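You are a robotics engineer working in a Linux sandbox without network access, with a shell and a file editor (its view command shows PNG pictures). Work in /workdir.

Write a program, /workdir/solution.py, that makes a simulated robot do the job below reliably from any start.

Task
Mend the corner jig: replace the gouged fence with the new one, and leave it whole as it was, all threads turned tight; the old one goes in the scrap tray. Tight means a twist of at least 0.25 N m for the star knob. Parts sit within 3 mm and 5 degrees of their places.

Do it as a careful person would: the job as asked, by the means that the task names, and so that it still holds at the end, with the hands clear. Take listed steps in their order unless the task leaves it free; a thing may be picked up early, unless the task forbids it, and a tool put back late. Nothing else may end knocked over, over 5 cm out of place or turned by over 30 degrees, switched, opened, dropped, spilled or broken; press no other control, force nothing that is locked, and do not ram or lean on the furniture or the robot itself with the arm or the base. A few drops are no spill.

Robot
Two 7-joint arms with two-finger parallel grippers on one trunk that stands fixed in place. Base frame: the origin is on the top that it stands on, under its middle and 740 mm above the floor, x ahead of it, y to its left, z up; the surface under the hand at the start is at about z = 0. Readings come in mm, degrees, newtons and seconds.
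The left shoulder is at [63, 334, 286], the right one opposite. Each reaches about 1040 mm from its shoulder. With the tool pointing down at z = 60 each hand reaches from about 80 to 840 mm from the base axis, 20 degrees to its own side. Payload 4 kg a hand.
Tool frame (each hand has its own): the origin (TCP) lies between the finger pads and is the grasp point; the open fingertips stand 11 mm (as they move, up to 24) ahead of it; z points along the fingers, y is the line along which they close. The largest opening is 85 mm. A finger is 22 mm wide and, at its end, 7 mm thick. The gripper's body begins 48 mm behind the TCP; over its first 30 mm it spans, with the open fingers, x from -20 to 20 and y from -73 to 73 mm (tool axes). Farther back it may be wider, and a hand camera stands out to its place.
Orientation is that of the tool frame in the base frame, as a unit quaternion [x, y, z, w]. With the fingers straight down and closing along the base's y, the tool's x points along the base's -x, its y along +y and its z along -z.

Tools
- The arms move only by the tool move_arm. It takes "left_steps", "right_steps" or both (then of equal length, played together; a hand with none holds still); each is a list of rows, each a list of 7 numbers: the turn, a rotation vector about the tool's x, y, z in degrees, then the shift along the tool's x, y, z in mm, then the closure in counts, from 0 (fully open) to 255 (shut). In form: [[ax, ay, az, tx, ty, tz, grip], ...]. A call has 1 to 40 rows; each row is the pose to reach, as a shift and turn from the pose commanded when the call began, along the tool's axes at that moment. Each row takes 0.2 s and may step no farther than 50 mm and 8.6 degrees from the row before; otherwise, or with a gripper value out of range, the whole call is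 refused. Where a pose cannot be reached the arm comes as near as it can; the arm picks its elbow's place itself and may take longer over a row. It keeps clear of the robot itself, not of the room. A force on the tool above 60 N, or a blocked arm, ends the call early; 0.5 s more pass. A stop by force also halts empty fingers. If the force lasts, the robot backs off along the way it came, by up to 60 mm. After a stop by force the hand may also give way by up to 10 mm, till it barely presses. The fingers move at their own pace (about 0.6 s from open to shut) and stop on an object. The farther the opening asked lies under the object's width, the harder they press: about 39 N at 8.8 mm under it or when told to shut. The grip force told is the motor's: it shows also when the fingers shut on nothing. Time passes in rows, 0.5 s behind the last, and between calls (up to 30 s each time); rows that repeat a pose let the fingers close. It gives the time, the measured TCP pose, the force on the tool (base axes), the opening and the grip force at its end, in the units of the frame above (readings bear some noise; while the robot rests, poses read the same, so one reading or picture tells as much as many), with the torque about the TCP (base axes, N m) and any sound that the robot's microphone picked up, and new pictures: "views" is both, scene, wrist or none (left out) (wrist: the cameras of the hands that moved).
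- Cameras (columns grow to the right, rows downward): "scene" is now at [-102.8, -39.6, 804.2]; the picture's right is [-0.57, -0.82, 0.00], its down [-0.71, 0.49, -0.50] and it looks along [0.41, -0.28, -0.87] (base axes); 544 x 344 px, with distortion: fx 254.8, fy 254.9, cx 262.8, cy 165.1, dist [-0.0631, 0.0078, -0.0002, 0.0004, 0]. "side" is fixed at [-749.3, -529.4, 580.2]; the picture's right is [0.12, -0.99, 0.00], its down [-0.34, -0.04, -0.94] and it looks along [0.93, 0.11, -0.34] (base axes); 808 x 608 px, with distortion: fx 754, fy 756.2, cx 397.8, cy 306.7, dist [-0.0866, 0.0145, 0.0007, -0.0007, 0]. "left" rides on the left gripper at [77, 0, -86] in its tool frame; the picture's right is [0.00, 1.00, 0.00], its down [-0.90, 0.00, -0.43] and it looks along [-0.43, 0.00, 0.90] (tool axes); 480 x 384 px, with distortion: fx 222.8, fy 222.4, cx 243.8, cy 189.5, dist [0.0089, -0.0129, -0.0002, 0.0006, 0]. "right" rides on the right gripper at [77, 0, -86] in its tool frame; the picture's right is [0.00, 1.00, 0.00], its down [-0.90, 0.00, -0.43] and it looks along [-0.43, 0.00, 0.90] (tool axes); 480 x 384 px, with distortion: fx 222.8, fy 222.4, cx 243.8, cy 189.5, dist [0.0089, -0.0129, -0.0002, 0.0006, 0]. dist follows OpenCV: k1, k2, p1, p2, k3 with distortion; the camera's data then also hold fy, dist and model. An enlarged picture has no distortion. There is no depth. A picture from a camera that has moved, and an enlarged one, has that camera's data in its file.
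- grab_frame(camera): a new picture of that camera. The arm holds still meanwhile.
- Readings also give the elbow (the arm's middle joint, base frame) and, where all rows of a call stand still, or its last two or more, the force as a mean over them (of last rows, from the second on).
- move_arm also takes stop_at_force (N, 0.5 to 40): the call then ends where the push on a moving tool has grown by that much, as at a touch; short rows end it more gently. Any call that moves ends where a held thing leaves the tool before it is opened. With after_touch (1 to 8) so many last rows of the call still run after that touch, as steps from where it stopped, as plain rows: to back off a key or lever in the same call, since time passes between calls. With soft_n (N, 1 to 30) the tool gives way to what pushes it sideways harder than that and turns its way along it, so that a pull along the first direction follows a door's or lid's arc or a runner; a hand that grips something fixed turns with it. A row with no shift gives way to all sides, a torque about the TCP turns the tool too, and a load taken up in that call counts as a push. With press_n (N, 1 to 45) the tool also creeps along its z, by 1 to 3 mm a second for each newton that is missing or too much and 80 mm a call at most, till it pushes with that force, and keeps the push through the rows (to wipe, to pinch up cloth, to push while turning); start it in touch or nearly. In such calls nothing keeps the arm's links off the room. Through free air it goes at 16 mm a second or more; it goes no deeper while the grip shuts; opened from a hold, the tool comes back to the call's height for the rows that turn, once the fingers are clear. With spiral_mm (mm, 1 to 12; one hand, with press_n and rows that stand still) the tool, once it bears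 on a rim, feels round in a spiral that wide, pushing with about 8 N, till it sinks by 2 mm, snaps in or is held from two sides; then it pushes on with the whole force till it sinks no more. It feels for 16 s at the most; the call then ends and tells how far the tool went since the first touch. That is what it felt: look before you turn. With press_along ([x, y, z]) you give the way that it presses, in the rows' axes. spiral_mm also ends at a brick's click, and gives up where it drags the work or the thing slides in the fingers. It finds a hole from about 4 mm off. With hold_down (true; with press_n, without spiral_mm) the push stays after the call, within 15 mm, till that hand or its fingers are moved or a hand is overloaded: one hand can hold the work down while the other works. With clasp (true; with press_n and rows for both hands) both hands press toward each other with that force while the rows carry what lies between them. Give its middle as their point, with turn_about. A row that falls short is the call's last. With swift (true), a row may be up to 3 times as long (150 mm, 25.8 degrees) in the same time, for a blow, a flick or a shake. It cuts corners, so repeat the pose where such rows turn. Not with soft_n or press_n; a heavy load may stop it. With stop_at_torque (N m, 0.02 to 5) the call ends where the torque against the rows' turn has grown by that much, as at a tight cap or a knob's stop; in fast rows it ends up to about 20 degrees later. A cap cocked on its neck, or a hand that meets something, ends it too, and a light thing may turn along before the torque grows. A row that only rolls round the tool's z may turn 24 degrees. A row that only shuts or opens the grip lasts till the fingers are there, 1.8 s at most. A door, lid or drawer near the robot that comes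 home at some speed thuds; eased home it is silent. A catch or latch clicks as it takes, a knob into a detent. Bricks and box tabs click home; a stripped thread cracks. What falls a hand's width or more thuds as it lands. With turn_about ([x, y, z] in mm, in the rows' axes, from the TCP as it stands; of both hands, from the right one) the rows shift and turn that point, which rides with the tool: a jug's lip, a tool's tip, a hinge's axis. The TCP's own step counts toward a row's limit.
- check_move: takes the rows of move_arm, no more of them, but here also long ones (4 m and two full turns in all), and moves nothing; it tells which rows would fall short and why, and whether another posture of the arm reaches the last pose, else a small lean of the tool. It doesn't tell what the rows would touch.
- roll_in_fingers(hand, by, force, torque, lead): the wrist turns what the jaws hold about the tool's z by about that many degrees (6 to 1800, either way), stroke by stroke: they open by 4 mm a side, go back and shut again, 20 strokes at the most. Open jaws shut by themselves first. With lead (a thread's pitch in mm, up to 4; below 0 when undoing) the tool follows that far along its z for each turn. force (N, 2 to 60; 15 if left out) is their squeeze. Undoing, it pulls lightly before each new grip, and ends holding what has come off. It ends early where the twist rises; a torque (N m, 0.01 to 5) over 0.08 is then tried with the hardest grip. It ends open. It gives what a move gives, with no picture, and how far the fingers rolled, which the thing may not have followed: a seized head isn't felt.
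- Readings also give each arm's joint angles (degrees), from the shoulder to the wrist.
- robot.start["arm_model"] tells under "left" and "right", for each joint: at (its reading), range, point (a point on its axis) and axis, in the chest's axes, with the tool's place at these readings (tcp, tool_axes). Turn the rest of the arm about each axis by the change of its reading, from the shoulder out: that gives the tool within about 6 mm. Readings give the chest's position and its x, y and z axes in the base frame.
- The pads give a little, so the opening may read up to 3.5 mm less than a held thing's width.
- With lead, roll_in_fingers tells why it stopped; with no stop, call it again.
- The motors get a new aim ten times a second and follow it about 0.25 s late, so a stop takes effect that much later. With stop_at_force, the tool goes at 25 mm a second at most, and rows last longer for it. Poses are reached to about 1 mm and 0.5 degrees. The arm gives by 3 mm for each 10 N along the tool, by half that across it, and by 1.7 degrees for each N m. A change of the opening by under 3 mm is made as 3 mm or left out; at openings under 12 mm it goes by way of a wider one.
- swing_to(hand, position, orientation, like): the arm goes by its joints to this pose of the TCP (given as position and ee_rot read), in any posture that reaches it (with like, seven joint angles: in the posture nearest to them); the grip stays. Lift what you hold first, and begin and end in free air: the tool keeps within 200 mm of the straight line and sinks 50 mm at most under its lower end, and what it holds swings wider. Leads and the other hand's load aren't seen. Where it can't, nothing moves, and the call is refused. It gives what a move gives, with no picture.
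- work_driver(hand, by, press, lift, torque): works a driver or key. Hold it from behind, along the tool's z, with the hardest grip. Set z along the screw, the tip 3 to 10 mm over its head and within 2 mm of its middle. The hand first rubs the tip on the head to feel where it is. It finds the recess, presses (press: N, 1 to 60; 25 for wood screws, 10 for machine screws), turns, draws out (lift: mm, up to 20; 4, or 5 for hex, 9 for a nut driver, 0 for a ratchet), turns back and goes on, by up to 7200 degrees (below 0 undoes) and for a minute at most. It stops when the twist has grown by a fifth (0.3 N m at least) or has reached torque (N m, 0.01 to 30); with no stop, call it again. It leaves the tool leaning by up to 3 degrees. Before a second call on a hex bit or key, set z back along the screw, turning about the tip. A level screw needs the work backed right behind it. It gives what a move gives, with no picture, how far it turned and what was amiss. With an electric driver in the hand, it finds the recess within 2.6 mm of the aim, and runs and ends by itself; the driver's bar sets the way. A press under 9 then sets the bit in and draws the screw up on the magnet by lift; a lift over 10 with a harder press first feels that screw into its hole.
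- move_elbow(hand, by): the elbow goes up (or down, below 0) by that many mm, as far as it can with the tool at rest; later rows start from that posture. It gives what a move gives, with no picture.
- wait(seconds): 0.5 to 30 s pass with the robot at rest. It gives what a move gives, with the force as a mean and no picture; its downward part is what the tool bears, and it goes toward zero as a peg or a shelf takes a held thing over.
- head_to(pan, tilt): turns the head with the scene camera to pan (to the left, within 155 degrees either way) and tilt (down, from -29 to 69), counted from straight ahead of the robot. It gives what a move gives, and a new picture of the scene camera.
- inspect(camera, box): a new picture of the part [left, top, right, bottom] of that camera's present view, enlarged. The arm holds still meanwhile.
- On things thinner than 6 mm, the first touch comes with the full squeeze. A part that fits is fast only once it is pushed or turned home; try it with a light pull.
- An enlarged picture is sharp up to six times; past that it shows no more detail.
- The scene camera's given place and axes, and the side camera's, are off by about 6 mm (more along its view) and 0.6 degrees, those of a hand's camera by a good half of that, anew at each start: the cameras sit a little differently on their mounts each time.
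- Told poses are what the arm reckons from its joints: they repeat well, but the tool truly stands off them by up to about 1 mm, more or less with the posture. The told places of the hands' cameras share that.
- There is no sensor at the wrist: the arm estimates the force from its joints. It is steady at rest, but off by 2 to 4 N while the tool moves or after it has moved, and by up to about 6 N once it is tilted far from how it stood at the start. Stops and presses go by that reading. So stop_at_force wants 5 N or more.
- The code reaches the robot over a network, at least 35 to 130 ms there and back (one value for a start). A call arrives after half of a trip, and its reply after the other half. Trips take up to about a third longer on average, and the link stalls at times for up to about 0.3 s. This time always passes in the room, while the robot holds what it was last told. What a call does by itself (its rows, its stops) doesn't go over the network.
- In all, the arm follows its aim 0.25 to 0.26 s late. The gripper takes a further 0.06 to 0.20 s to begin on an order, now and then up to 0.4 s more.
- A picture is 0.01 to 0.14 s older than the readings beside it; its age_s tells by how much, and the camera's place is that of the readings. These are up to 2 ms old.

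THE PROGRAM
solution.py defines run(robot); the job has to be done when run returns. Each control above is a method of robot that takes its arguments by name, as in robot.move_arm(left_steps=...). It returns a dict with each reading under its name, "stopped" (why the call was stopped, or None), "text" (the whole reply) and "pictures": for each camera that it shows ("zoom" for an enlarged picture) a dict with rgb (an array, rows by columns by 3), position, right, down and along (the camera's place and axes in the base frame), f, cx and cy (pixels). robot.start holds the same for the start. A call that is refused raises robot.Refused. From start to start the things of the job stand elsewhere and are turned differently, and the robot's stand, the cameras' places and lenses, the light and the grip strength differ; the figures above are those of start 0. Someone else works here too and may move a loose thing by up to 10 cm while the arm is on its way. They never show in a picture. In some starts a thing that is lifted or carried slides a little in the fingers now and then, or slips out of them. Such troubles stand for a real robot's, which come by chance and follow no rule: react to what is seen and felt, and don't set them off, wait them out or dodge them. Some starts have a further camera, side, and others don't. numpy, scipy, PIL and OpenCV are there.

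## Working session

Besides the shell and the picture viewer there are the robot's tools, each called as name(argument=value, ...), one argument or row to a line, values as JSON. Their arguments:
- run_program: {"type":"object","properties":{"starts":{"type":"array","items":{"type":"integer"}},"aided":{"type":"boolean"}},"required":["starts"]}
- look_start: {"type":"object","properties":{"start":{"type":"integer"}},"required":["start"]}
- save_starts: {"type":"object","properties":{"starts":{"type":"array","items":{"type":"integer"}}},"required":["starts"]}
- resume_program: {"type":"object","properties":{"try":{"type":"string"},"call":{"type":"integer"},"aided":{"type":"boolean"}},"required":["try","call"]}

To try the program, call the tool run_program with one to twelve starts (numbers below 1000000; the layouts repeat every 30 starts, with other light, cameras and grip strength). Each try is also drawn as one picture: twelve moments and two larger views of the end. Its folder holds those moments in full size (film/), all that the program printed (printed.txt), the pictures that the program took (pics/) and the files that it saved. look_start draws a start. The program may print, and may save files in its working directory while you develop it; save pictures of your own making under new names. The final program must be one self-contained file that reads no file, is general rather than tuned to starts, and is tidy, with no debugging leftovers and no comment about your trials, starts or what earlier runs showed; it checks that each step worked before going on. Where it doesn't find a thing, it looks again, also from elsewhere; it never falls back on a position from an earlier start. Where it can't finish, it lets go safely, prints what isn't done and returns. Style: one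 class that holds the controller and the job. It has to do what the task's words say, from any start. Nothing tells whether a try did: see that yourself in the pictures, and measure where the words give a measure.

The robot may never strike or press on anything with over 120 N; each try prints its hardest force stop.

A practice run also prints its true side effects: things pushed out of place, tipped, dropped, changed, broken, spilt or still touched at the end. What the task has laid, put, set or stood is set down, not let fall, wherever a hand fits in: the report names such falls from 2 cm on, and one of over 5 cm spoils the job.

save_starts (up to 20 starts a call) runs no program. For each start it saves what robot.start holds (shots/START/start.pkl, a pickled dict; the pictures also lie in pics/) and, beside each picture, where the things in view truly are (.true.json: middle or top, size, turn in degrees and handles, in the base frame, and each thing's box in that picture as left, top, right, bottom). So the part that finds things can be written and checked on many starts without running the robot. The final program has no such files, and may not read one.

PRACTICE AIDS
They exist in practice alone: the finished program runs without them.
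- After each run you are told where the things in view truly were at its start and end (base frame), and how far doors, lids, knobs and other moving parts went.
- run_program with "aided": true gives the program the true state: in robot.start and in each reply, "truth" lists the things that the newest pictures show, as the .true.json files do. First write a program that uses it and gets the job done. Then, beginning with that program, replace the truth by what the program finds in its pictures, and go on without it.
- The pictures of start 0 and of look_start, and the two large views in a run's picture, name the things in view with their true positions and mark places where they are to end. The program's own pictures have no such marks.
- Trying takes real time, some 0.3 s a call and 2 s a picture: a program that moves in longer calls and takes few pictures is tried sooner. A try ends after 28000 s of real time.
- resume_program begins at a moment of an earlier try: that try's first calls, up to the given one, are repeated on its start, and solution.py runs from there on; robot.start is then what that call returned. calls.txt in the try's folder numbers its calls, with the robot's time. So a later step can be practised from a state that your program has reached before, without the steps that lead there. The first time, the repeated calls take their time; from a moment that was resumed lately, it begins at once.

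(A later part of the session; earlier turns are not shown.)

```bash
cd /workdir && cat src/d_motion.py src/e_track.py
```

```text
    # ---------------------------------------------------------------- moving

    def send(self, steps, **options):
        """Play poses given relative to the tool's present aim. Gives the reason for a stop, or None."""
        closure = int(np.clip(round(255 * (1 - self.opening / FULL_OPEN)), 0, 255))
        rows = [[*turn_of(step).tolist(), *step[:3, 3].tolist(), closure] for step in steps]
        self.state = self.robot.move_arm(right_steps=rows, **options)
        self.check_hold()
        return self.state['stopped']

    def check_hold(self):
        if self.held and self.width() < PARTS[self.held]['width'] - 7:
            self.lose(self.let_go(), 'slipped out of the fingers')

    def let_go(self):
        name, self.held = self.held, None
        self.at[name] = self.tool() @ self.in_hand
        return name

    def set_opening(self, opening):
        self.opening = opening
        self.send([np.eye(4)])

    def follow(self, frames, **options):
        for first in range(0, len(frames), 20):
            back, batch = inv(self.tool()), frames[first:first + 20]
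            stopped = self.send([back @ frame for frame in batch], **options)
            miss = inv(batch[-1]) @ self.tool()
            if stopped or norm(miss[:3, 3]) > 8 or norm(turn_of(miss)) > 1.5:
                return stopped or 'out of reach'
        return None

    def straight(self, goal, **options):
        start = self.tool()
        step = inv(start) @ goal
        count = int(max(norm(step[:3, 3]) / 20, norm(turn_of(step)) / 7)) + 1
        return self.follow([start @ motion(step[:3, 3] * k / count, turn_of(step) * k / count)
                            for k in range(1, count + 1)], **options)

    def rise(self, by, **options):
        return self.straight(raised(self.tool(), by), **options)

    def twist(self):
        joint = self.state['right_joint angles'][6]
        return joint + wrap(twist_of(self.tool()) - joint)

    def turn_hand(self, by, lift=0.0, **options):
        """Roll the hand, anticlockwise from above, and draw it back along its axis."""
        count = int(abs(by) / 16) + 1
        steps = [pose(z=-lift * k / count, yaw=-by * k / count) for k in range(1, count + 1)]
        return self.send(steps + steps[-1:], **options)

    def settle(self, goal, points, tolerance):
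        """Bring points that ride with the tool onto their goal. The arm ignores tiny moves and lands a
        little differently each time, so it comes in afresh until its readings are close enough."""
        aim = self.tool()
        for count in range(20):
            miss = apply(self.tool(), points) - apply(goal, points)
            if norm(miss[:, :2], axis=1).max() < tolerance + 0.02 * count and abs(miss[:, 2]).max() < 1.5:
                return
            step = inv(aim) @ goal
            if self.send([step @ motion((0, 0, -2.5), (0, 0, 1.5)), step, step, step]):
                break
            error = inv(goal) @ self.tool()
            aim = goal @ motion(error[:3, 3] / (count + 2), turn_of(error) / (count + 2))
        raise InterruptedError('the hand did not come to its place')

    def obstacles(self, leave_out=()):
        solids = robot_solids() + [solid(apply(self.tool('left'), lattice((-90, -115, -400), (140, 115, 50))))]
        if self.leaflet is not None:
            solids.append(solid(apply(self.leaflet, LEAFLET)) - (0, 0, 0, 6))
        for name, frame in self.at.items():
            if name not in (self.held, self.lost, *leave_out):
                solids += [solid(apply(frame, block)) for block in blocks(PARTS[name])]
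                if name == 'plate':
                    solids += [solid(apply(frame, lattice((u - 5, v - 5, 0), (u + 5, v + 5, STUD_TOP))))
                               for u, v in STUDS]
        return solids

    def load_blocks(self):
        return [apply(self.in_hand, block) for block in blocks(PARTS[self.held], 10)] if self.held else []

    def hand_points(self):
        """The hand with its load, which may slide down in the fingers on the way."""
        load = [points + (0, 0, sag) for points in self.load_blocks() for sag in (0, SAG)]
        return np.concatenate(hand_blocks(max(self.width(), self.opening), 18) + load)

    @staticmethod
    def gaps(points, solids):
        return np.array([(points @ planes[:, :3].T + planes[:, 3]).max(1).min() for planes in solids])

    def clearance(self, points, solids):
        return self.gaps(points, solids).min()

    @staticmethod
    def in_reach(tool, nearest=252, twist=150):
        return nearest < norm(wrist_of(tool)) < 705 and abs(twist_of(tool)) < twist

    def arc(self, start, goal, spacing):
        """Poses from start to goal, swinging round the pedestal and keeping the wrist off its stop."""
        offsets = [complex(*(frame[:2, 3] - SHOULDER[:2])) for frame in (start, goal)]
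        swing = np.angle(offsets[1] / offsets[0])
        spin = twist_of(goal) - twist_of(start) + np.degrees(swing)
        spin += wrap(yaw_of(goal) - yaw_of(start) - spin)
        lean = turn_of(pose(yaw=-spin) @ goal @ inv(start))
        length = norm(goal[:3, 3] - start[:3, 3]) * 1.2
        count = int(max(length / spacing, np.hypot(spin, norm(lean)) / 7)) + 1
        frames = []
        for share in np.arange(1, count + 1) / count:
            frame = pose(yaw=share * spin) @ motion(turn=share * lean) @ start
            spot = offsets[0] * (1 + share * (abs(offsets[1] / offsets[0]) - 1)) * np.exp(1j * share * swing)
            frame[:3, 3] = (SHOULDER[0] + spot.real, SHOULDER[1] + spot.imag,
                            start[2, 3] + share * (goal[2, 3] - start[2, 3]))
            frames.append(frame)
        return frames

    def route(self, goal):
        """Corner poses of a free way from here to the goal: direct, else over things, else round them."""
        start = self.tool()
        points, solids = self.hand_points(), self.obstacles() + [BENCH]
        room = np.minimum(*(self.gaps(apply(end, points), solids) - 1 for end in (start, goal)))
        nearest = min(250, *(norm(wrist_of(end)) - 2 for end in (start, goal)))
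        stoop = min(4, *(stoop_of(end) - 3 for end in (start, goal)))

        def free(*corners):
            frames = [frame for a, b in zip(corners, corners[1:]) for frame in self.arc(a, b, 12)]
            return all(norm(wrist_of(frame)) > nearest and stoop_of(frame) > stoop
                       and all(self.gaps(apply(frame, points), solids) > np.minimum(room, margin))
                       for frame in frames[::-4] + frames)

        def at_height(frame, z):
            return raised(frame, z - frame[2, 3])

        def extend(ways, via):
            nearby = sorted(ways, key=lambda way: norm(way[-1][:3, 3] - via[:3, 3]) + 60 * len(way))
            way = next((way + [via] for way in nearby[:4] if free(way[-1], via)), None)
            ways += [way] if way else []
            return way

        heights = max(start[2, 3], goal[2, 3]) + np.array([0, 15, 30, 50, 75, 120, 190, 270])
        middle = self.arc(start, goal, 20)
        for margin in (10, 3):
            for corners in [[]] + [[at_height(start, z), at_height(goal, z)] for z in heights[:5]]:
                if free(start, *corners, goal):
                    return [start, *corners, goal]
            trees = [[[end]] + [[end, at_height(end, z)] for z in heights if free(end, at_height(end, z))]
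                     for end in (start, goal)]
            for size in np.geomspace(15, 150, 300):
                x, y, z, turn = self.chance.normal(0, size, 4)
                via = at_height(middle[self.chance.integers(len(middle))], heights[0] + abs(z))
                via = pose(x, y) @ via @ pose(yaw=turn / 2)
                if self.in_reach(via):
                    out, back = (extend(ways, via) for ways in trees)
                    if out and back:
                        return out + back[-2::-1]
        raise InterruptedError('there is no free way for the hand')

    def travel(self, goal):
        if abs(self.twist()) > 165:
            self.turn_hand(np.clip(self.twist(), -150, 150) - self.twist())
        corners = self.route(goal)
        frames = [frame for a, b in zip(corners, corners[1:]) for frame in self.arc(a, b, 30) + [b]]
        stopped = self.follow(frames)
        if stopped:
            self.rise(25, stop_at_force=14)
            raise InterruptedError(f'the hand did not arrive ({stopped})')

    def stow_left_arm(self):
        """Draw the idle hand up and in; it tips outward on the way, so that its wrist stays within range."""
        step = inv(self.tool('left')) @ motion((218, 179, 610), (-15.5, -15.5, 0)) @ hand_pose(0, 0, 0, 0)
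        rows = np.linspace(0, 1, 25)[1:, None] * np.r_[turn_of(step), step[:3, 3], 0]
        self.state = self.robot.move_arm(left_steps=rows.tolist())
        if self.state['stopped']:
            raise RuntimeError('the left arm could not be moved out of the way')

    def look_at(self, spot, height, heading, aside=0):
        """A picture of a spot, as nearly as can be from this height, heading and distance beside it."""
        points, solids = self.hand_points(), self.obstacles()
        changes = lattice((0, 0, -180), (240, 200, 165), 15)
        for lift, back, turn in changes[np.argsort(abs(changes) @ (3, 1, 0.7))]:
            frame = pose(spot[0], spot[1], height + lift, heading + turn) @ hand_pose(77 - aside - back, 0, 0, 0)
            if (aside + back < height + lift and self.in_reach(frame) and stoop_of(frame) > 7
                    and self.clearance(apply(frame, points), solids) > 12):
                self.travel(frame)
                return self.covered(self.capture(), self.tool(), self.load_blocks())
        raise InterruptedError('there is no place to look from')

    # ---------------------------------------------------------------- keeping track of things

    def seat(self, name):
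        """Where a part belongs on the plate."""
        u, v = STUDS[name == 'near knob'] if PARTS[name] is KNOB else (0, 0)
        return self.at['plate'] @ pose(u, v, PARTS[name]['seat'])

    def middle(self, name):
        return apply(self.at[name], rim_points(PARTS[name])[0].mean(0))

    def stud_gaps(self, part, frame):
        """From the holes of a part in this pose to the studs that stand in them."""
        holes = apply(frame, [(u, v, 0) for u, v in part['holes'] or [(0, 0)]])
        gaps = (apply(self.at['plate'], [(u, v, 0) for u, v in STUDS])[:, None] - holes).reshape(-1, 3)[:, :2]
        return gaps[norm(gaps, axis=1) < 6]

    def survey(self):
        """Find the leaflet, the jig, the tray, the new fence and the bare bench."""
        self.rise(max(0, 330 - self.tool()[2, 3]))
        views = []
        for stations in ([(-35, 430), (-5, 400), (25, 340), (55, 290)], [(40, 450), (5, 520), (-30, 550), (-65, 400)]):
            for bearing, radius in stations:
                self.travel(pose(*SHOULDER[:2], 330, bearing) @ hand_pose(radius, 0, 0, 90))
                views.append(self.capture())
            self.learn_bench_tone(views)
            self.leaflet = None
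            self.leaflet = self.find_leaflet(views)
            found = [self.spot(name, views, z) for name, z in (('clamp bar', 35), ('tray', 0), ('new fence', 0))]
            if all(found) and self.leaflet is not None:
                break
        if not all(found):
            raise RuntimeError('the jig, the tray or the new fence is not to be seen')
        under_fence = self.outside(FENCE['boxes'], self.at['new fence'], self.map_xy) < 20
        self.bench = ndimage.median_filter((self.tint_map(views, 'bench', 0) > 0) | under_fence, 5)
        self.at['plate'] = levelled(self.at['clamp bar'], 0)
        for name in ('old fence', 'far knob', 'near knob'):
            self.at[name] = self.seat(name)

    def calibrate(self):
        """Measure the plate's pose and the camera's seat on the hand together, from several sides."""
        views = []
        for u, v, z, heading in [(70, -20, 125, 95), (0, -40, 110, 180), (70, -50, 190, 260), (30, -20, 115, 325),
                                 (-30, -30, 190, 200)]:
            self.travel(self.at['plate'] @ hand_pose(u, v, z, heading))
            views.append(self.capture())
        plate = self.fit_grid(views, self.at['plate'], calibrate=True)
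        if plate is None:
            self.find_plate()
            raise InterruptedError('the holes of the plate were not seen')
        self.move_plate(plate)
        for name in ('clamp bar', 'old fence', 'far knob', 'near knob'):
            self.at[name] = self.seat(name)

    def move_plate(self, plate):
        """Note the plate's new pose; what lies on it has gone along."""
        old = self.at['plate']
        for name in self.at:
            if self.outside(PLATE['boxes'], old, self.at[name][:2, 3]) < 0 and self.at[name][2, 3] > 10:
                self.at[name] = plate @ inv(old) @ self.at[name]
        self.at['plate'] = plate

    def track_plate(self, view):
        """Follow the small shifts of the loose plate. Tells whether the picture showed it."""
        plate = self.fit_grid([view], self.at['plate'])
        if plate is None or abs(apply(plate, GRID) - apply(self.at['plate'], GRID)).max() > 8:
            return False
        self.move_plate(plate)
        return True

    def find_plate(self):
        for height, heading in ((125, 180), (125, 260), (240, 180), (240, 260), (240, 100)):
            guess = self.at['plate']
            view = self.look_at(apply(guess, (30, -30, 0)), height, yaw_of(guess) + heading, aside=40)
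            plate = self.fit_grid([view], guess)
            if plate is not None:
                self.move_plate(plate)
                return
        raise RuntimeError('the plate is not to be seen')

    def confirm(self, name, views, spread=LEVEL):
        """Refine a thing's pose if the pictures show it about where it is thought to be."""
        part = PARTS[name]
        fits = [self.fit_outline(views, part, self.at[name] @ pose(yaw=turn), spread, 6 if part is KNOB else 10)
                for turn in part['turns']]
        frame, share = max(fits, key=lambda fit: fit[1])
        self.note('confirm', name, frame, share, views)
        if share > part['sure']:
            self.at[name] = frame
        return share > part['sure']

    def guess(self, name, views, z):
        """The score and pose of the best match for a thing that lies about level at this height."""
        part = PARTS[name]
        evidence = self.tint_map(views, part['tint'], z + part['height'] - 2)
        for other, frame in self.at.items():
            if other != name and PARTS[other].get('tint') == part['tint'] and abs(frame[2, 3] - z) < 60:
                evidence[self.outside(PARTS[other]['boxes'], frame, self.map_xy) < 3] = -1
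        turns = [0] if part is KNOB else range(-90, 90, 5) if part is TRAY else range(-180, 180, 5)
        score, frame = self.match_footprint(evidence, part['boxes'], turns)[0]
        self.note('spot', name, raised(frame, z), score, views)
        return score, raised(frame, z)

    def spot(self, name, views, z):
        score, frame = self.guess(name, views, z)
        if score > 0.4:
            self.at[name] = frame
            self.confirm(name, views)
        return score > 0.4

    def spot_fallen(self, name, views):
        """Search the pictures for a thing that may lie on the bench, on something else or aslant."""
        part = PARTS[name]
        guesses = [self.guess(name, views, z) for z in (0, 4, PLATE_TOP, BAR['seat'], KNOB['seat'], STUD_TOP)]
        guesses = [frame @ pose(yaw=turn) for score, frame in guesses if score > 0.2 for turn in part['turns']]
        level, loose = (max((self.fit_outline(views, part, frame, spread, 16) for frame in guesses),
                            key=lambda fit: fit[1], default=(None, 0)) for spread in (LEVEL, LOOSE))
        frame, share = level if level[1] > loose[1] - 0.12 else loose
        if share > part['sure']:
            self.note('confirm', name, frame, share, views)
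            self.at[name] = frame
        return share > part['sure']

    def lose(self, name, how):
        self.lost = name
        raise InterruptedError(f'the {name} {how}')

    def find_again(self, name):
        """Look for a thing that has been moved or has fallen, first near its last place, then all over."""
        if not self.held:
            self.rise(max(0, 115 - self.tool()[2, 3]))
            self.set_opening(FULL_OPEN)
        for x, y in (self.middle(name)[:2], self.at['plate'][:2, 3], *LOOKOUTS):
            inward = np.degrees(np.arctan2(SHOULDER[1] - y, SHOULDER[0] - x))
            views = []
            for turn in (-50, 50, 0):
                with suppress(InterruptedError):
                    views.append(self.look_at((x, y), 190 if turn else 260, inward + turn, aside=70))
                if len(views) > 1 and self.spot_fallen(name, views):
                    self.lost = None
                    return
        raise RuntimeError(f'the {name} is not to be seen')
```

```bash
cd /workdir && cat src/f_pick.py src/g_job.py
```

```text
    # ---------------------------------------------------------------- picking and placing

    @staticmethod
    def grips(part):
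        """Tool poses in the part's axes, from the usual one to the most awkward."""
        u, v, z = part['grip']
        (_, inner_v, end_u, _), (outer_u, end_v, inner_u, _) = part['boxes']
        places = [(abs(a - u), a, v, 0) for a in np.arange(u, end_u - 20, 15)]
        places += [(10 + inner_v - b, (outer_u + inner_u) / 2, b, 90) for b in np.arange(inner_v - 22, end_v + 15, -15)]
        grips = [(0, hand_pose(u, v, z, 180))]
        for cost, a, b, axis in places:
            for lean in (0, 12, -12, 24, -24, 30, -30, 36, -36, 45, -45):
                for heading in (axis, axis + 180):
                    tips = pose(a, b, z - 24 + 11 * abs(np.sin(np.radians(lean))))
                    grips.append((20 + cost + 1.5 * abs(lean), tips @ hand_pose(0, 0, 0, heading, lean) @ pose(z=-24)))
        return [grip for _, grip in sorted(grips, key=lambda grip: grip[0])]

    def can_grip(self, tool, part, solids, margin=3, shut=False):
        hand = np.concatenate(hand_blocks(0 if shut else part['width'] + FINGER_ROOM, 18))
        return all(self.in_reach(raised(tool, lift), 236 if part is KNOB else 252)
                   and self.clearance(apply(raised(tool, lift), hand), solids) > margin + lift / 10
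                   for lift in (0, 60))

    def knob_grips(self, frame, twist):
        """Tool poses on an upright knob's flats, in its axes; first those that roll the wrist about so far."""
        grips = [hand_pose(*KNOB['grip'], heading) for heading in range(0, 360, 60)]
        return sorted(grips, key=lambda grip: abs(twist_of(frame @ grip) - twist))

    def choose_grip(self, name, twist):
        """The handiest grip that has room for the fingers. A loose part that has none is drawn into the open."""
        part, walls = PARTS[name], [solid(apply(self.at['tray'], wall)) for wall in blocks(TRAY_WALLS)]
        solids = self.obstacles(leave_out=[name, 'tray']) + walls + [BENCH]
        grips = self.knob_grips(self.at[name], twist) if part is KNOB else self.grips(part)
        if self.blocked:
            self.chance.shuffle(grips)
        for margin in (3, 1.5, 0, -3):
            if margin == 0 and part is not KNOB and not len(self.stud_gaps(part, self.at[name])):
                self.draw_out(name, [self.at[name] @ grip for grip in grips], solids)
            for grip in grips:
                if self.can_grip(self.at[name] @ grip, part, solids, margin):
                    return grip
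        raise RuntimeError(f'the fingers cannot get at the {name}')

    def draw_out(self, name, tools, solids):
        """Slide a flat part under the shut fingertips to where one of these grips is free, if there is such a way."""
        part = PARTS[name]
        top = apply(self.at[name], rim_points(part)[0])
        room = min(self.clearance(top, solids), 0) - 1
        shifts = (shift for shift in sorted(lattice((-54, -54, 0), (54, 54, 0), 18), key=norm)
                  if all(self.clearance(top + shift * share, solids) > room for share in np.linspace(0, 1, 15))
                  and any(self.can_grip(pose(*shift * 0.7) @ tool, part, solids) for tool in tools[::5]))
        for shift in shifts:
            for touch in (raised(tool, part['height']) for tool in tools):
                if all(self.can_grip(end, part, solids, shut=True) for end in (touch, pose(*shift) @ touch)):
                    self.travel(raised(touch, 40))
                    self.set_opening(0)
                    if self.straight(raised(touch, -10), stop_at_force=6):
                        down, along = np.array([(0, 0, -1), shift]) @ self.tool()[:3, :3]
                        self.send([pose(*along * share) for share in np.linspace(0.1, 1, 10)],
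                                  press_n=7, press_along=down.round(4).tolist())
                    self.lose(name, 'had to be drawn into the open')

    def reach_for(self, name, twist=0):
        """Look at a thing from close by and put the open fingers round it. Gives the grip."""
        part = PARTS[name]
        self.set_opening(FULL_OPEN)
        above = raised(self.at[name] @ self.choose_grip(name, twist), 60)
        if part is KNOB:
            view = self.look_at(self.at[name][:3, 3], above[2, 3], yaw_of(above))
        else:
            self.travel(above)
            view = self.capture()
        if len(self.stud_gaps(part, self.at[name])):
            self.track_plate(view)
        if not self.confirm(name, [view]):
            self.lose(name, 'was not where it had been')
        grip = self.choose_grip(name, twist)
        goal, seen = self.at[name] @ grip, self.at[name]
        self.opening = part['width'] + FINGER_ROOM
        self.travel(raised(goal, 30))
        self.set_opening(self.opening)
        if not self.confirm(name, [self.capture()]) or norm(self.at[name][:2, 3] - seen[:2, 3]) > 4:
            self.lose(name, 'has been moved')
        self.at[name] = seen
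        self.blocked = bool(self.straight(goal, stop_at_force=10))
        if self.blocked:
            self.lose(name, 'could not be reached, the fingers met something')
        self.settle(goal, [(0, 0, 20)], 0.35 if part is KNOB else 0.6)
        return grip

    def close_on(self, name):
        self.set_opening(0)
        if not -4 < self.width() - PARTS[name]['width'] < 7:
            self.set_opening(PARTS[name]['width'] + FINGER_ROOM)
            self.lose(name, 'was missed by the fingers')

    def hold(self, name, grip):
        self.held, self.laid = name, None
        self.grasp = self.in_hand = inv(grip)

    def pick(self, name):
        """Take a thing and lift it free. From the studs it is drawn off level, however it hung on them."""
        if self.held == name:
            return
        grip = self.reach_for(name)
        self.close_on(name)
        self.hold(name, grip)
        part, start = PARTS[name], self.tool()
        underside = apply(self.at[name], np.concatenate(blocks(part)) * (1, 1, 0))[:, 2]
        lifts = [raised(start, max(CARRY_HEIGHT - underside.min(), 15))]
        gaps = self.stud_gaps(part, levelled(self.at[name], 0))
        if len(gaps):
            lifts = [pose(*gaps.mean(0)) @ levelled(self.at[name], z) @ grip
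                     for z in (underside.max() + 3, max(underside.max() + 10, OVER_STUDS))]
        for lift in lifts:
            if self.straight(lift, stop_at_force=14):
                self.straight(start, stop_at_force=14)
                self.let_go()
                self.set_opening(part['width'] + FINGER_ROOM)
                self.lose(name, 'caught on something')

    def check_grip(self, view):
        """Measure how the held part sits in the fingers: it can slide and swivel between the pads."""
        tool, part = self.tool_in(view), PARTS[self.held]
        frame, share = self.fit_outline([view], part, tool @ self.grasp, BETWEEN_PADS, 15, self.grasp[:3, :3].T)
        self.note('grip', self.held, frame, share, [view])
        if share > 0.5:
            self.in_hand = inv(tool) @ frame
        return share > 0.5

    def release(self, z):
        name = self.laid = self.let_go()
        self.at[name] = levelled(self.at[name], z)
        self.set_opening(max(self.width(), PARTS[name]['width']) + 14)
        self.rise(max(35, 72 - self.tool()[2, 3]))

    def carry_to(self, place):
        """Bring what is held over a place, no higher than need be, and look at it there."""
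        self.travel(raised(place @ inv(self.in_hand), CARRY_HEIGHT - place[2, 3]))
        view = self.capture()
        self.check_grip(view)
        return view

    def lower_onto(self, place):
        """Lower what is held until it bears on what is there, and let go."""
        goal = place @ inv(self.in_hand)
        self.straight(raised(goal, self.tool()[2, 3] - goal[2, 3]))
        touched = self.straight(raised(goal, -6), stop_at_force=7)
        if not touched or self.tool()[2, 3] > goal[2, 3] + 11:
            self.rise(CARRY_HEIGHT - (self.tool() @ self.in_hand)[2, 3])
            self.bench &= self.outside(PARTS[self.held]['boxes'], place, self.map_xy) > -6
            raise InterruptedError(f'the {self.held} did not come to rest where it should')
        self.release(place[2, 3])

    def set_down(self, place):
        self.carry_to(place)
        self.lower_onto(place)

    def free_place(self, name):
        """The nearest bare place on the bench where the held part can lie and be taken by its usual grip."""
        part, solids = PARTS[name], self.obstacles()
        body = np.concatenate(blocks(part, 12))
        room = ndimage.distance_transform_edt(self.bench) * 3
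        for other in {'new fence', 'far knob', 'near knob'} - {name}:
            beside = self.outside(PARTS[other]['boxes'], self.at[other], self.map_xy) < 45
            room[beside] = np.minimum(room[beside], 4.5)
        start = self.tool() @ self.in_hand
        places = []
        for yaw in range(0, 360, 10):
            footprint = (self.stencil(part['boxes'], yaw) < 0).astype(np.uint8)
            margin = cv2.erode(room, footprint, borderValue=0)[::2, ::2]
            xy = self.map_xy[::2, ::2][margin > 4]
            costs = (norm(xy - start[:2, 3], axis=1) + abs(wrap(yaw - yaw_of(start))) * 0.6
                     + 12 * np.maximum(20 - margin[margin > 4], 0))
            places += [(cost, x, y, yaw) for cost, (x, y) in zip(costs, xy)]
        for _, x, y, yaw in sorted(places):
            place = pose(x, y, 0, yaw)
            tools = [place @ inv(self.in_hand), place @ hand_pose(*part['grip'], 180)]
            if (all(self.in_reach(tool, 262, 140) and self.can_grip(tool, part, solids, 6) for tool in tools)
                    and self.clearance(apply(place, body), solids) > 10):
                return place
        raise RuntimeError(f'there is no room on the bench for the {name}')

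    def parking_place(self):
        """A free spot for the held knob: on the bench, where no part is carried over it, or else on the plate."""
        solids = self.obstacles(leave_out=['plate'])
        for u, v, z in KNOB_PARKING:
            place = self.at['plate'] @ pose(u, v, z)
            supported = z == PLATE_TOP or self.bench[norm(self.map_xy - place[:2, 3], axis=2) < 28].all()
            if supported and self.clearance(place[None, :3, 3], solids) > 24:
                for grip in self.knob_grips(place, twist_of(self.tool())):
                    if self.can_grip(place @ grip, KNOB, solids):
                        return place @ grip @ self.in_hand
        raise RuntimeError(f'there is no room for the {self.held}')

    def put_aside(self, name):
        self.pick(name)
        self.set_down(self.parking_place() if PARTS[name] is KNOB else self.free_place(name))

    # ---------------------------------------------------------------- the steps of the job

    def comes_free(self, pull):
        """Try the gripped knob with a light pull; if it holds on its thread, ease off again."""
        rest = self.tool()[2, 3]
        self.send([pose(z=-pull)] * 3)
        if self.tool()[2, 3] - rest > 1.9:
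            return True
        self.send([pose(z=3)])
        return False

    def turn_back(self, twist, z):
        """Open, and roll the hand to the knob's flats that lie nearest this twist, at the knob's present height."""
        self.set_opening(KNOB['width'] + FINGER_ROOM)
        lift = z - self.tool()[2, 3]
        self.turn_hand(60 * round((twist - twist_of(self.tool())) / 60), lift if abs(lift) > 1.2 else 0)

    def unscrew(self, name):
        """Undo a knob stroke by stroke, and lift it off its stud."""
        grip = self.reach_for(name)
        bottom = self.tool()[2, 3]
        for turned in range(0, 2 * THREAD, STROKE):
            self.turn_back(0, bottom + min(turned, THREAD) / 360)
            self.close_on(name)
            self.turn_hand(STROKE)
            if self.comes_free(3.3):
                self.hold(name, grip)
                self.wound[name] = 0
                if not self.rise(OVER_STUDS - STUD_TOP, stop_at_force=8):
                    return
                self.let_go()
                self.wound[name] = STROKE
        raise RuntimeError(f'the {name} does not come off')

    def remove_knob(self, name):
        if self.wound[name]:
            self.unscrew(name)
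        self.put_aside(name)

    def in_tray(self, name):
        corners = apply(self.at[name], np.concatenate(blocks(PARTS[name])))
        return self.outside(TRAY['boxes'], self.at['tray'], corners[:, :2]).max() < 0 and corners[:, 2].max() < 30

    def scrap(self, name):
        """Lay a fence in the tray, and see that it lies there."""
        def place():
            places = [self.at['tray'] @ pose(yaw=turn) @ pose(7.5, -10, 4) for turn in (0, 180)]
            return min(places, key=lambda place: abs(twist_of(place @ inv(self.in_hand))))

        if self.held:
            self.find_again('tray')
        if self.laid != name or not self.in_tray(name):
            self.pick(name)
            view = self.carry_to(place())
            if not self.confirm('tray', [self.covered(view, self.tool(), self.load_blocks())], LEVEL / 10):
                raise InterruptedError('the tray was not where it had been')
            self.lower_onto(place())
        view = self.look_at(self.at['tray'][:3, 3], 160, yaw_of(self.tool()), aside=40)
        if not self.confirm('tray', [view]):
            self.lose('tray', 'was not where it had been')
        if not self.confirm(name, [view]) or not self.in_tray(name):
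            self.lose(name, 'does not lie in the tray')

    def press_down(self, force, lowest):
        """Let what is held sink, with no move sideways, until it is that low or sinks no more."""
        for _ in range(8):
            before = self.tool()[2, 3]
            down = self.tool()[:3, :3].T @ (0, 0, -1)
            self.send([np.eye(4)] * 15, press_n=force, press_along=down.round(4).tolist())
            if before - self.tool()[2, 3] < 0.8 or (self.tool() @ self.in_hand)[2, 3] < lowest:
                break
        return (self.tool() @ self.in_hand)[2, 3]

    def held_as_usual(self):
        slip = self.in_hand @ hand_pose(*PARTS[self.held]['grip'], 180)
        return norm(turn_of(slip)) < 8 and norm(slip[:3, 3]) < 10

    def line_up(self, name):
        """Bring the held part's holes just over the studs, judged in pictures that show it and the plate."""
        hover = STUD_TOP + 4 - PARTS[name]['seat']
        self.travel(levelled(self.seat(name), OVER_STUDS) @ inv(self.in_hand))
        for count in range(6):
            view = self.capture()
            if not self.check_grip(view) or not self.held_as_usual():
                self.put_aside(name)
                self.lose(name, 'had shifted in the fingers')
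            if not self.track_plate(view):
                self.put_aside(name)
                self.find_plate()
                raise InterruptedError('the plate was not where it had been')
            error = view['eye'] @ inv(view['told'] @ self.mount_fix)
            goal = inv(error) @ raised(self.seat(name), hover) @ inv(self.in_hand)
            holes = apply(self.in_hand, [(u, v, 0) for u, v in STUDS])
            miss = apply(view['told'] @ inv(self.camera_mount), holes) - apply(goal, holes)
            self.note('miss', name, miss, view)
            if norm(miss[:, :2], axis=1).max() < 0.6 + 0.1 * count and abs(miss[:, 2]).max() < 2.5:
                break
            self.straight(goal, stop_at_force=10)
            self.settle(goal, holes, 0.4)

    def mount(self, name):
        """Put the fence or the bar over the studs."""
        if self.laid == name and self.lies_in_place(name):
            return
        self.pick(name)
        if not self.held_as_usual():
            self.put_aside(name)
            raise InterruptedError(f'the {name} had to be laid down for a better grip')
        self.line_up(name)
        above, seat = self.tool(), PARTS[name]['seat']
        if self.press_down(8, seat + 0.3) > seat + 8:
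            if not self.straight(raised(above, OVER_STUDS - STUD_TOP), stop_at_force=14):
                raise InterruptedError(f'the {name} did not go over the studs')
        self.release(seat)
        self.at[name] = self.seat(name)
        view = self.capture()
        self.track_plate(view)
        if not self.confirm(name, [view], LOOSE) or not self.lies_in_place(name):
            self.lose(name, 'does not lie in its place')
        self.at[name] = self.seat(name)

    def lies_in_place(self, name):
        corners = np.concatenate(blocks(PARTS[name]))
        return norm(apply(self.at[name], corners) - apply(self.seat(name), corners), axis=1).max() < 4

    def start_thread(self, name):
        """Set a knob on its stud, give it a first turn under a light push, and try it with a pull."""
        if not self.held:
            self.find_plate()
        self.pick(name)
        stud = levelled(self.seat(name), STUD_TOP + 8)
        solids = self.obstacles()
        tools = sorted((stud @ hand_pose(*KNOB['grip'], heading) for heading in range(0, 360, 10)),
                       key=lambda tool: abs(twist_of(tool) - 135))
        start = next((tool for tool in tools if self.can_grip(tool, KNOB, solids)), tools[0])
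        self.travel(raised(start, OVER_STUDS - stud[2, 3]))
        if self.straight(start, stop_at_force=7):
            start[2, 3] = self.tool()[2, 3] + 4
        self.settle(start, [(0, 0, 37)], 0.3)
        self.press_down(6, 0)
        self.turn_hand(-180, press_n=6)
        if self.comes_free(5.2):
            self.rise(OVER_STUDS - STUD_TOP)
            self.put_aside(name)
            raise InterruptedError(f'the {name} did not take to its thread')
        self.let_go()
        self.wound[name] = 180
        self.at[name] = self.seat(name)

    def knob_height(self, name):
        """The height at which to grip a knob, going by how far it is wound on; the pitch is 1 mm."""
        return KNOB['seat'] + KNOB['grip'][2] + (THREAD - self.wound[name]) / 360

    def turn_tight(self, name):
        """Take a fresh grip, free of twist, and turn on slowly. Tells whether the knob bore the full twist."""
        self.set_opening(KNOB['width'] + FINGER_ROOM)
        self.close_on(name)
        return 'torque' in (self.send([pose(yaw=by) for by in range(2, 31, 2)], stop_at_torque=TIGHT) or '')

    def tighten(self, name):
        """Run a knob down its thread stroke by stroke, then turn it tight."""
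        if self.wound[name]:
            self.at[name][2, 3] = self.knob_height(name) - KNOB['grip'][2]
            self.reach_for(name, twist=115)
        else:
            self.start_thread(name)
        tight = False
        while not tight and self.wound[name] < THREAD + 720:
            self.turn_back(115, self.knob_height(name))
            self.close_on(name)
            heading = yaw_of(self.tool())
            if self.turn_hand(-STROKE, stop_at_torque=0.4):
                tight = self.turn_tight(name)
            self.wound[name] += max(wrap(heading - yaw_of(self.tool())), 30)
        self.set_opening(KNOB['width'] + FINGER_ROOM)
        self.rise(30)
        self.note('turned', name, self.wound[name])
        if not tight or self.wound[name] < THREAD - 400:
            self.unscrew(name)
            raise InterruptedError(f'the {name} did not run down its thread and get tight')

    def inspect(self):
        """Look the finished jig over: the bar lies level on the fence, and both knobs are down on it."""
        self.set_opening(FULL_OPEN)
        plate = self.at['plate']
        views = [self.look_at(apply(plate, (u, 20, 0)), 190, yaw_of(plate) + heading, aside=70)
                 for u, heading in ((-30, 200), (0, 110))]
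        for view in views:
            self.track_plate(view)
        for name in ('far knob', 'near knob', 'clamp bar'):
            self.at[name] = self.seat(name)
            if not self.confirm(name, views, LOOSE) or norm(self.at[name][:3, 3] - self.seat(name)[:3, 3]) > 3.5:
                raise RuntimeError(f'the {name} is not seen in its place')
            views = [self.covered(view, self.seat(name), blocks(PARTS[name])) for view in views]

    def persist(self, step, *names):
        """Do a step; where something got in its way, take it up again from how things are now."""
        for _ in range(12):
            try:
                if self.lost:
                    self.find_again(self.lost)
                return step(*names)
            except InterruptedError as trouble:
                print(f'{trouble}; trying again')
        raise RuntimeError('too many tries went wrong')

    def withdraw(self):
        """Set down whatever is still held, and take the hand up and out of the way."""
        with suppress(InterruptedError, RuntimeError, self.robot.Refused):
            if self.held:
                self.put_aside(self.held)
        with suppress(InterruptedError, self.robot.Refused):
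            if self.held:
                self.rise(-self.tool()[2, 3], stop_at_force=7)
        self.held = None
        self.set_opening(min(self.width() + 14, FULL_OPEN))
        self.rise(max(0, 200 - self.tool()[2, 3]), stop_at_force=20)

    def plan(self):
        return [('clear the way', self.stow_left_arm),
                ('find the things', self.survey),
                ('measure the jig', self.calibrate),
                ('take off the far knob', self.remove_knob, 'far knob'),
                ('take off the near knob', self.remove_knob, 'near knob'),
                ('take off the clamp bar', self.put_aside, 'clamp bar'),
                ('scrap the gouged fence', self.scrap, 'old fence'),
                ('fit the new fence', self.mount, 'new fence'),
                ('put back the clamp bar', self.mount, 'clamp bar'),
                ('tighten the near knob', self.tighten, 'near knob'),
                ('tighten the far knob', self.tighten, 'far knob'),
                ('check the work', self.inspect)]

    def run(self):
        steps = self.plan()
        try:
            while steps:
                self.note('step', steps[0][0])
                self.persist(*steps[0][1:])
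                steps.pop(0)
            print('The jig is mended and the gouged fence is in the scrap tray.')
        except (RuntimeError, self.robot.Refused) as trouble:
            print(f'Stopped: {trouble}. Not done: {", ".join(step[0] for step in steps)}.')
        finally:
            self.withdraw()


def run(robot):
    JigMender(robot).run()
```

```bash
cd /workdir && cat src/z_dev.py; echo ------; cat t65.py; echo ------; cat e17.py; echo -----; cat off.py; echo ----; cat exp.sh build.sh
```

```text
# ================= development wrapper (not part of the final program)
import pickle, time, traceback
np.set_printoptions(suppress=True, linewidth=220, precision=2)
LOG = open('log.txt', 'w')
def log(*a):
    print(*a, file=LOG); LOG.flush()
def tilt_of(frame): return np.degrees(np.arccos(np.clip(frame[2, 2], -1, 1)))
def six(T): return np.r_[T[:3, 3], yaw_of(T), tilt_of(T)].round(2)
class Spy:
    def __init__(s, robot):
        s.r = robot; s.start = robot.start; s.Refused = robot.Refused; s.n = 0; s.truth = {}; s.m = None
    def __getattr__(s, name):
        f = getattr(s.r, name)
        def call(**kw):
            if s.m is not None:
                pickle.dump({k: v for k, v in s.m.__dict__.items() if k not in ('robot', 'state', 'map_xy', 'bench', 'plan')}, open(f'state_{s.n:03d}.pkl', 'wb')) if s.mark else None
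                s.mark = False
            rep = f(**kw); s.n += 1
            rows = kw.get('right_steps'); opts = {k: v for k, v in kw.items() if not k.endswith('steps') and k not in ('hand', 'camera', 'press_along')}
            if 'right_position' in rep:
                T = pose(*rep['right_position']); T[:3, :3] = Rotation.from_quat(rep['right_ee_rot']).as_matrix()
                log(f'#{s.n} t{rep["time"]:.0f}', name[:4], f'{len(rows)}x' if rows else '', np.round(rows[-1], 1) if rows else '', opts or '', '->', np.round(T[:3, 3], 1), f'h{yaw_of(T):.1f} l{180 - tilt_of(T):.1f}', 'F', rep['right_wrist_force'], 'w', rep['right_gripper_width'],
                    'J', np.int32(np.round(rep['right_joint angles']))[[0, 1, 2, 3, 6]], (rep['stopped'] or '')[:70], *[f'{k}={rep[k]}' for k in rep if not k.startswith(('right_', 'left_', 'chest', 'head', 'right joints', 'left joints')) and k not in ('time', 'stopped', 'text', 'pictures', 'truth')])
            else:
                log(f'#{s.n}', name)
            seen = {}
            for t in rep.get('truth') or []:
                if 'centre' in t: seen.setdefault(t['name'], []).append((*t['centre'], t['yaw'], t['tilt']))
            for k, v in seen.items():
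                if s.truth.get(k) != v: log('      TRUTH', k, v); s.truth[k] = v
            return rep
        return call
    mark = False
def note(self, kind, name, *a):
    if kind == 'step':
        log('=====', name); self.robot.mark = True
        if self.bench is not None: np.save('bench.npy', self.bench)
    elif kind in ('confirm', 'spot', 'grip'):
        frame, share, views = a
        c = apply(frame, np.concatenate(blocks(PARTS[name]))); c = apply(frame, (np.concatenate(blocks(PARTS[name])).min(0) + np.concatenate(blocks(PARTS[name])).max(0)) / 2)
        log('  ', kind, name, 'centre', c.round(2), six(frame)[3:], f'share {share:.2f}', six(inv(self.tool()) @ frame @ hand_pose(*PARTS[name]['grip'], 180)) if kind == 'grip' else '')
        view = views[-1]; im = cv2.resize(np.uint8(view['rgb'][..., ::-1]), None, fx=2, fy=2, interpolation=cv2.INTER_CUBIC)
        for u, v in self.project(view, apply(frame, rim_points(PARTS[name])[0])):
            if abs(u) < 2000: cv2.circle(im, (int(2 * u + 1), int(2 * v + 1)), 1, (0, 255, 0), -1)
        cv2.imwrite(f'fit_{self.robot.n:03d}_{kind}.jpg', im)
    elif kind == 'miss': log('   miss', a[0].ravel().round(2), 'plate', six(self.at['plate']), 'creep', ((a[1]['told'] @ inv(self.camera_mount))[:3, 3] - self.tool()[:3, 3]).round(2))
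    elif kind == 'knob': pass
    else: log('  ', kind, name, *a)
JigMender.note = note
_print = print
def print(*a, **k):
    _print(*a, **k)
    if 'file' not in k: _print('!!!!!', *a, file=LOG)
def run(robot):
    spy = Spy(robot); m = JigMender(spy); spy.m = m
    m.run()
    log('mount', m.mount_fix[:3, 3], turn_of(m.mount_fix))
def resume(robot, run, n, step):
    m = restored(robot, run, n); plan = m.plan(); m.plan = lambda: plan[step:]
    m.opening = 0 if m.held else m.width(); m.run()
def restored(robot, run, n):
    m = JigMender.__new__(JigMender); spy = Spy(robot); spy.m = m; m.robot = spy; m.state = robot.start
    m.__dict__.update(pickle.load(open(f'/workdir/runs/{run}/state_{n:03d}.pkl', 'rb')))
    m.bench = np.load(f'/workdir/runs/{run}/bench.npy')
    m.map_xy = np.stack(np.meshgrid(np.arange(-60, 900, 3.0), np.arange(-880, 200, 3.0)), -1)
    return m
------
from off import *
RING = np.c_[np.cos(LOBES), np.sin(LOBES), 0 * LOBES][::4]
def drum(radius, low, high, at=(0,0)):
    return np.r_[radius * RING + (*at, low), radius * RING + (*at, high)]
def shapes(boss=9, under=14, top=27.5, brass=8.3, core=15.8, lobe=4):
    spokes=[apply(pose(yaw=y), np.r_[drum(lobe,under,top,(19.7-lobe,0)), drum(lobe,under,top,(lobe-19.7,0)), drum(9,under,top)]) for y in (0,60,120)]
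    return spokes+[drum(core,under,top), drum(boss,0,under)], brass*RING
SH=shapes()
N=int(sys.argv[4]) if len(sys.argv)>4 else 64
EPS=float(sys.argv[1]); BIG=float(sys.argv[2]); WHICH=sys.argv[3]
def prep(view, centre, blur=1.2):
    c=JigMender.project(view,centre)
    corner=np.round(c-N)
    grid=np.stack(np.meshgrid(np.arange(4*N),np.arange(4*N)),-1)/2+corner
    light=np.log(JigMender.sample(view['rgb'].max(2),grid)+4)
    light=cv2.GaussianBlur(light,(0,0),blur)-cv2.GaussianBlur(light,(0,0),BIG)
    gy,gx=np.gradient(light)
    w=JigMender.sample(view['clear'],grid)/np.sqrt(gx*gx+gy*gy+EPS**2)
    return corner,(np.gradient(gx*w,axis=1)+np.gradient(gy*w,axis=0)).astype(np.float32)
def render(view,corner,frame,SH=SH):
    mask=np.zeros((4*N,4*N),np.uint8)
    for pts in SH[0]:
        px=(JigMender.project(view,apply(frame,pts))-corner)*2*16
        cv2.fillConvexPoly(mask,cv2.convexHull(px.astype(np.int32)),1,shift=4)
    if apply(inv(frame),view['eye'][:3,3])[2]<0:
        px=(JigMender.project(view,apply(frame,SH[1]))-corner)*2*16
        cv2.fillConvexPoly(mask,px.astype(np.int32),0,shift=4)
    return mask
def length(mask):
    return sum(cv2.arcLength(c,True) for c in cv2.findContours(mask,cv2.RETR_LIST,cv2.CHAIN_APPROX_SIMPLE)[0])+1
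def score(views,preps,frame,SH=SH):
    s=0
    for view,(corner,div) in zip(views,preps):
        mask=render(view,corner,frame,SH)
        s+=div[mask>0].sum()/length(mask)
    return s/len(views)
mid=pose(z=-18)
def climb(views,preps,best,sizes,rng,SH=SH):
    f=lambda T:score(views,preps,T@mid,SH)
    sb=f(best)
    for size in sizes:
        d=rng.normal(size=6)*size*(1,1,1,3,3,3)*(rng.random(6)<0.5)
        T=best@motion(d[:3],d[3:]); s=f(T)
        if s>sb: best,sb=T,s
    return sb,best
ALL=np.concatenate(SH[0])
def ground(m,xy):
    z=np.zeros(len(xy))
    for n,T in m.at.items():
        if PARTS[n] is not KNOB:
            z=np.maximum(z,np.where(m.outside(PARTS[n]['boxes'],T,xy)<0,4 if n=='tray' else T[2,3]+PARTS[n]['height'],0))
    return z
def search(m,views,centre,rng,SH=SH):
    turns=[motion(turn=(0,a,0))@pose(yaw=y) for a in (0,180) for y in range(0,60,10)]
    turns+=[pose(yaw=y)@motion(turn=(a,0,0)) for y in range(0,360,10) for a in (59,90)]
    spots=lattice((centre[0]-24,centre[1]-24,0),(centre[0]+24,centre[1]+24,0),1)
    spots[:,2]=ground(m,spots[:,:2])
    centre=spots[len(spots)//2]+(0,0,16)
    preps=[prep(v,centre) for v in views]
    res=[]
    for turn in turns:
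        total=0
        S=spots-(0,0,apply(turn@mid,ALL)[:,2].min())
        for v,(corner,div) in zip(views,preps):
            sh=((JigMender.project(v,S)-JigMender.project(v,centre))*2+2*N)[None]
            mask=render(v,corner,pose(*centre)@turn@mid,SH)
            total=total+JigMender.sample(cv2.filter2D(div,-1,mask.astype(np.float32)/length(mask),borderType=cv2.BORDER_CONSTANT),sh)
        res.append((total.max()/len(views),pose(*S[total.argmax()])@turn))
    res.sort(key=lambda r:-r[0])
    first=res[0]
    res=sorted((climb(views,preps,T,np.geomspace(1,0.3,100),rng,SH) for _,T in res[:4]),key=lambda r:-r[0])
    return [(s,T@mid) for s,T in res],preps,first
def samples():
    seen=[]
    for f in sorted(glob.glob('runs/03[24]_*/drop_*.pkl')):
        d=pickle.load(open(f,'rb'))
        views,close,mine,st=(d[0],[],d[1],d[2]) if len(d)==3 else (d[0],d[1],d[3],d[4])
        if any(f[:15]==g[:15] and norm(np.subtract(mine[:3],o[:3]))<8 for g,o in seen): continue
        seen.append((f,mine)); m=new(); m.__dict__.update(st)
        yield f[7:-4].replace('_start','/').replace('/drop_','.'),m,views,close,mine
if __name__=='__main__':
    rng=np.random.default_rng(0); ims=[];labs=[]; ok=n=ok1=0
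    for f,m,views,close,mine in samples():
        if WHICH=='close': views=close
        if len(views)<2: continue
        t0=time.time()
        res,preps,first=search(m,views,np.array(mine[:3])+rng.normal(0,6,3),rng)
        s,T=res[0]
        good=lambda T: abs(tilt_of(T)-mine[4])<15 and norm(apply(T,(0,0,14))-mine[:3])<6
        n+=1; ok+=good(T); ok1+=good(first[1]@mid)
        print(f,mine,'->',(apply(T,(0,0,14))-mine[:3]).round(1),'tilt %.0f'%tilt_of(T),'first %.2f %d'%(first[0],tilt_of(first[1])),[('%.2f'%a,round(tilt_of(b))) for a,b in res],'' if good(T) else 'BAD','' if good(first[1]@mid) else 'bad1',flush=True)
        if good(T) and good(first[1]@mid): continue
        for v,(corner,div) in list(zip(views,preps))[:3]+[(views[0],preps[0])]*(3-len(views)):
            grid=np.stack(np.meshgrid(np.arange(4*N),np.arange(4*N)),-1)/2+corner
            im=np.uint8(np.clip(JigMender.sample(v['rgb'],grid)[...,::-1]*1.4,0,255)).copy()
            cs,_=cv2.findContours(np.uint8(render(v,corner,T)),cv2.RETR_LIST,cv2.CHAIN_APPROX_NONE)
            for c in cs:
                for p in c[::3,0]: im[p[1],p[0]]=(0,255,0)
            ims.append(im[N:3*N,N:3*N]);labs.append(f+' %d'%mine[4])
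    print(ok,ok1,n)
    if ims: montage(ims,9,90/N,f'v/m_{WHICH}.png',labs)
------
import os
def zoomed(m, spot):
    view = m.capture(); u, v = m.project(view, spot)
    u, v = np.clip(u, 60, 420), np.clip(v, 60, 324)
    pic = m.robot.inspect(camera='right', box=[int(u - 60), int(v - 60), int(u + 60), int(v + 60)])['pictures']['zoom']
    return pic
def run(robot):
    spy = Spy(robot); m = JigMender(spy); spy.m = m
    dice = np.random.default_rng(int(os.getpid()) + int(time.time()))
    for step in m.plan()[:3]: m.persist(*step[1:])
    name = 'far knob'
    m.persist(m.unscrew, name); m.held = None; m.lost = name
    for trip in range(9):
        u, v = [(dice.uniform(-30, 100), dice.uniform(-60, 10)), (dice.uniform(40, 260), dice.uniform(-135, -95)), (dice.uniform(90, 150), dice.uniform(-100, -40))][trip % 3]
        x, y, _ = apply(m.at['plate'], (u, v, 0))
        m.travel(hand_pose(x, y, 100, dice.uniform(100, 190), dice.uniform(-30, 30) if trip else 25))
        m.rise(-18, stop_at_force=8)
        m.set_opening(FULL_OPEN); m.rise(115 - m.tool()[2, 3])
        m.note('step', 'dropped')
        inward = np.degrees(np.arctan2(SHOULDER[1] - y, SHOULDER[0] - x)); views = []
        for turn in (-50, 50, 0):
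            with suppress(InterruptedError):
                views.append(m.look_at((x, y), 190 if turn else 260, inward + turn, aside=70))
        knobs = [k for k in spy.truth.get('star knob', []) if norm(k[:3] - apply(m.at['near knob'], (0, 0, 14))) > 12]
        if not knobs: break
        mine = knobs[0]; spot = np.array(mine[:3]); call = spy.n
        close, zooms = [], []
        for turn in (0, 90, -90):
            with suppress(InterruptedError):
                close.append(m.look_at(spot[:2] + dice.normal(0, 5, 2), 90, inward + turn, aside=70))
                if trip < 2: zooms.append(zoomed(m, spot))
        print('RESULT', trip, mine, 'plate', apply(inv(m.at['plate']), spot).round(0), 'call', call)
        pickle.dump((views, close, zooms, mine, {k: v for k, v in m.__dict__.items() if k not in ('robot', 'state', 'map_xy', 'bench', 'plan')}), open(f'drop_{trip}.pkl', 'wb'))
        solids = m.obstacles(leave_out=['tray']) + [solid(apply(m.at['tray'], wall)) for wall in blocks(TRAY_WALLS)]
        tools = [hand_pose(*spot[:2], spot[2] + 23, mine[3] + 90 * k) for k in range(4)]
        tools = [t for t in tools if m.can_grip(t, KNOB, solids, -1)]
        if not tools: break
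        tool = min(tools, key=lambda t: abs(twist_of(t)))
        m.opening = 56; m.travel(raised(tool, 50)); m.straight(tool, stop_at_force=10); m.set_opening(0)
        log('GRIPPED', m.width())
        if m.width() < 8: break
        m.rise(100 - m.tool()[2, 3])
    m.set_opening(FULL_OPEN); m.rise(30)
-----
"""offline harness"""
import glob, json, pickle, time, sys
src=''.join(open(f).read() for f in sorted(glob.glob('/workdir/src/[a-y]_*.py')))
exec(compile(src,'core','exec'))
from geo import load
from mont import montage
np.set_printoptions(suppress=True,linewidth=200,precision=2)
MOUNT=np.eye(4); MOUNT[:3,3]=(77,0,-86); a=np.arcsin(0.4305); MOUNT[:3,:3]=np.c_[(0,1,0),(-np.cos(a),0,-np.sin(a)),(-np.sin(a),0,np.cos(a))]
class Fake:
    start=dict(left_position=[190,230,610],left_ee_rot=[0,1,0,0],right_position=[400,-400,300],right_ee_rot=[0,1,0,0],right_gripper_width=85.3,pictures=dict(right=dict(position=(np.array([[-1,0,0,400],[0,1,0,-400],[0,0,-1,300],[0,0,0,1.]])@MOUNT)[:3,3],**dict(zip(('right','down','along'),(np.diag([-1,1,-1.])@MOUNT[:3,:3]).T)))))
    def grab_frame(s,camera): return dict(pictures=dict(right=s.pic))
JigMender.note=lambda *a:None
def new(): return JigMender(Fake())
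def getview(m,f,w=85.3):
    p=load(f); m.robot.pic=p
    E=np.eye(4); E[:3,3]=p['position']; E[:3,:3]=np.c_[p['right'],p['down'],p['along']]
    T=E@inv(MOUNT); m.state=dict(Fake.start,right_position=T[:3,3],right_ee_rot=Rotation.from_matrix(T[:3,:3]).as_quat(),right_gripper_width=w)
    return m.capture()
def tilt_of(frame): return np.degrees(np.arccos(np.clip(frame[2, 2], -1, 1)))
def six(T): return np.r_[T[:3,3],yaw_of(T),tilt_of(T)].round(2)
def draw(m,view,items,scale=2,marks=None):
    im=cv2.resize(np.uint8(view['rgb'][...,::-1]),None,fx=scale,fy=scale,interpolation=cv2.INTER_CUBIC)
    for part,T in items:
        P=apply(T,rim_points(part)[0] if isinstance(part,dict) else part)
        for u,v in m.project(view,P):
            if abs(u)<2000: cv2.circle(im,(int((u+.5)*scale),int((v+.5)*scale)),1 if not isinstance(part,dict) else 0,(0,255,0),-1)
    if marks is not None:
        for u,v in marks: cv2.circle(im,(int((u+.5)*scale),int((v+.5)*scale)),1,(255,0,0),-1)
    return im
----
#!/bin/bash
cd /workdir; cat src/[a-z]_*.py $1 > solution.py; python3 -m py_compile solution.py
#!/bin/bash
cd /workdir
if [ "$1" = final ]; then cat src/[a-y]_*.py | grep -v 'self\.note(' > solution.py; else cat src/[a-z]_*.py > solution.py; fi
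python3 -m py_compile solution.py && wc -l solution.py
```

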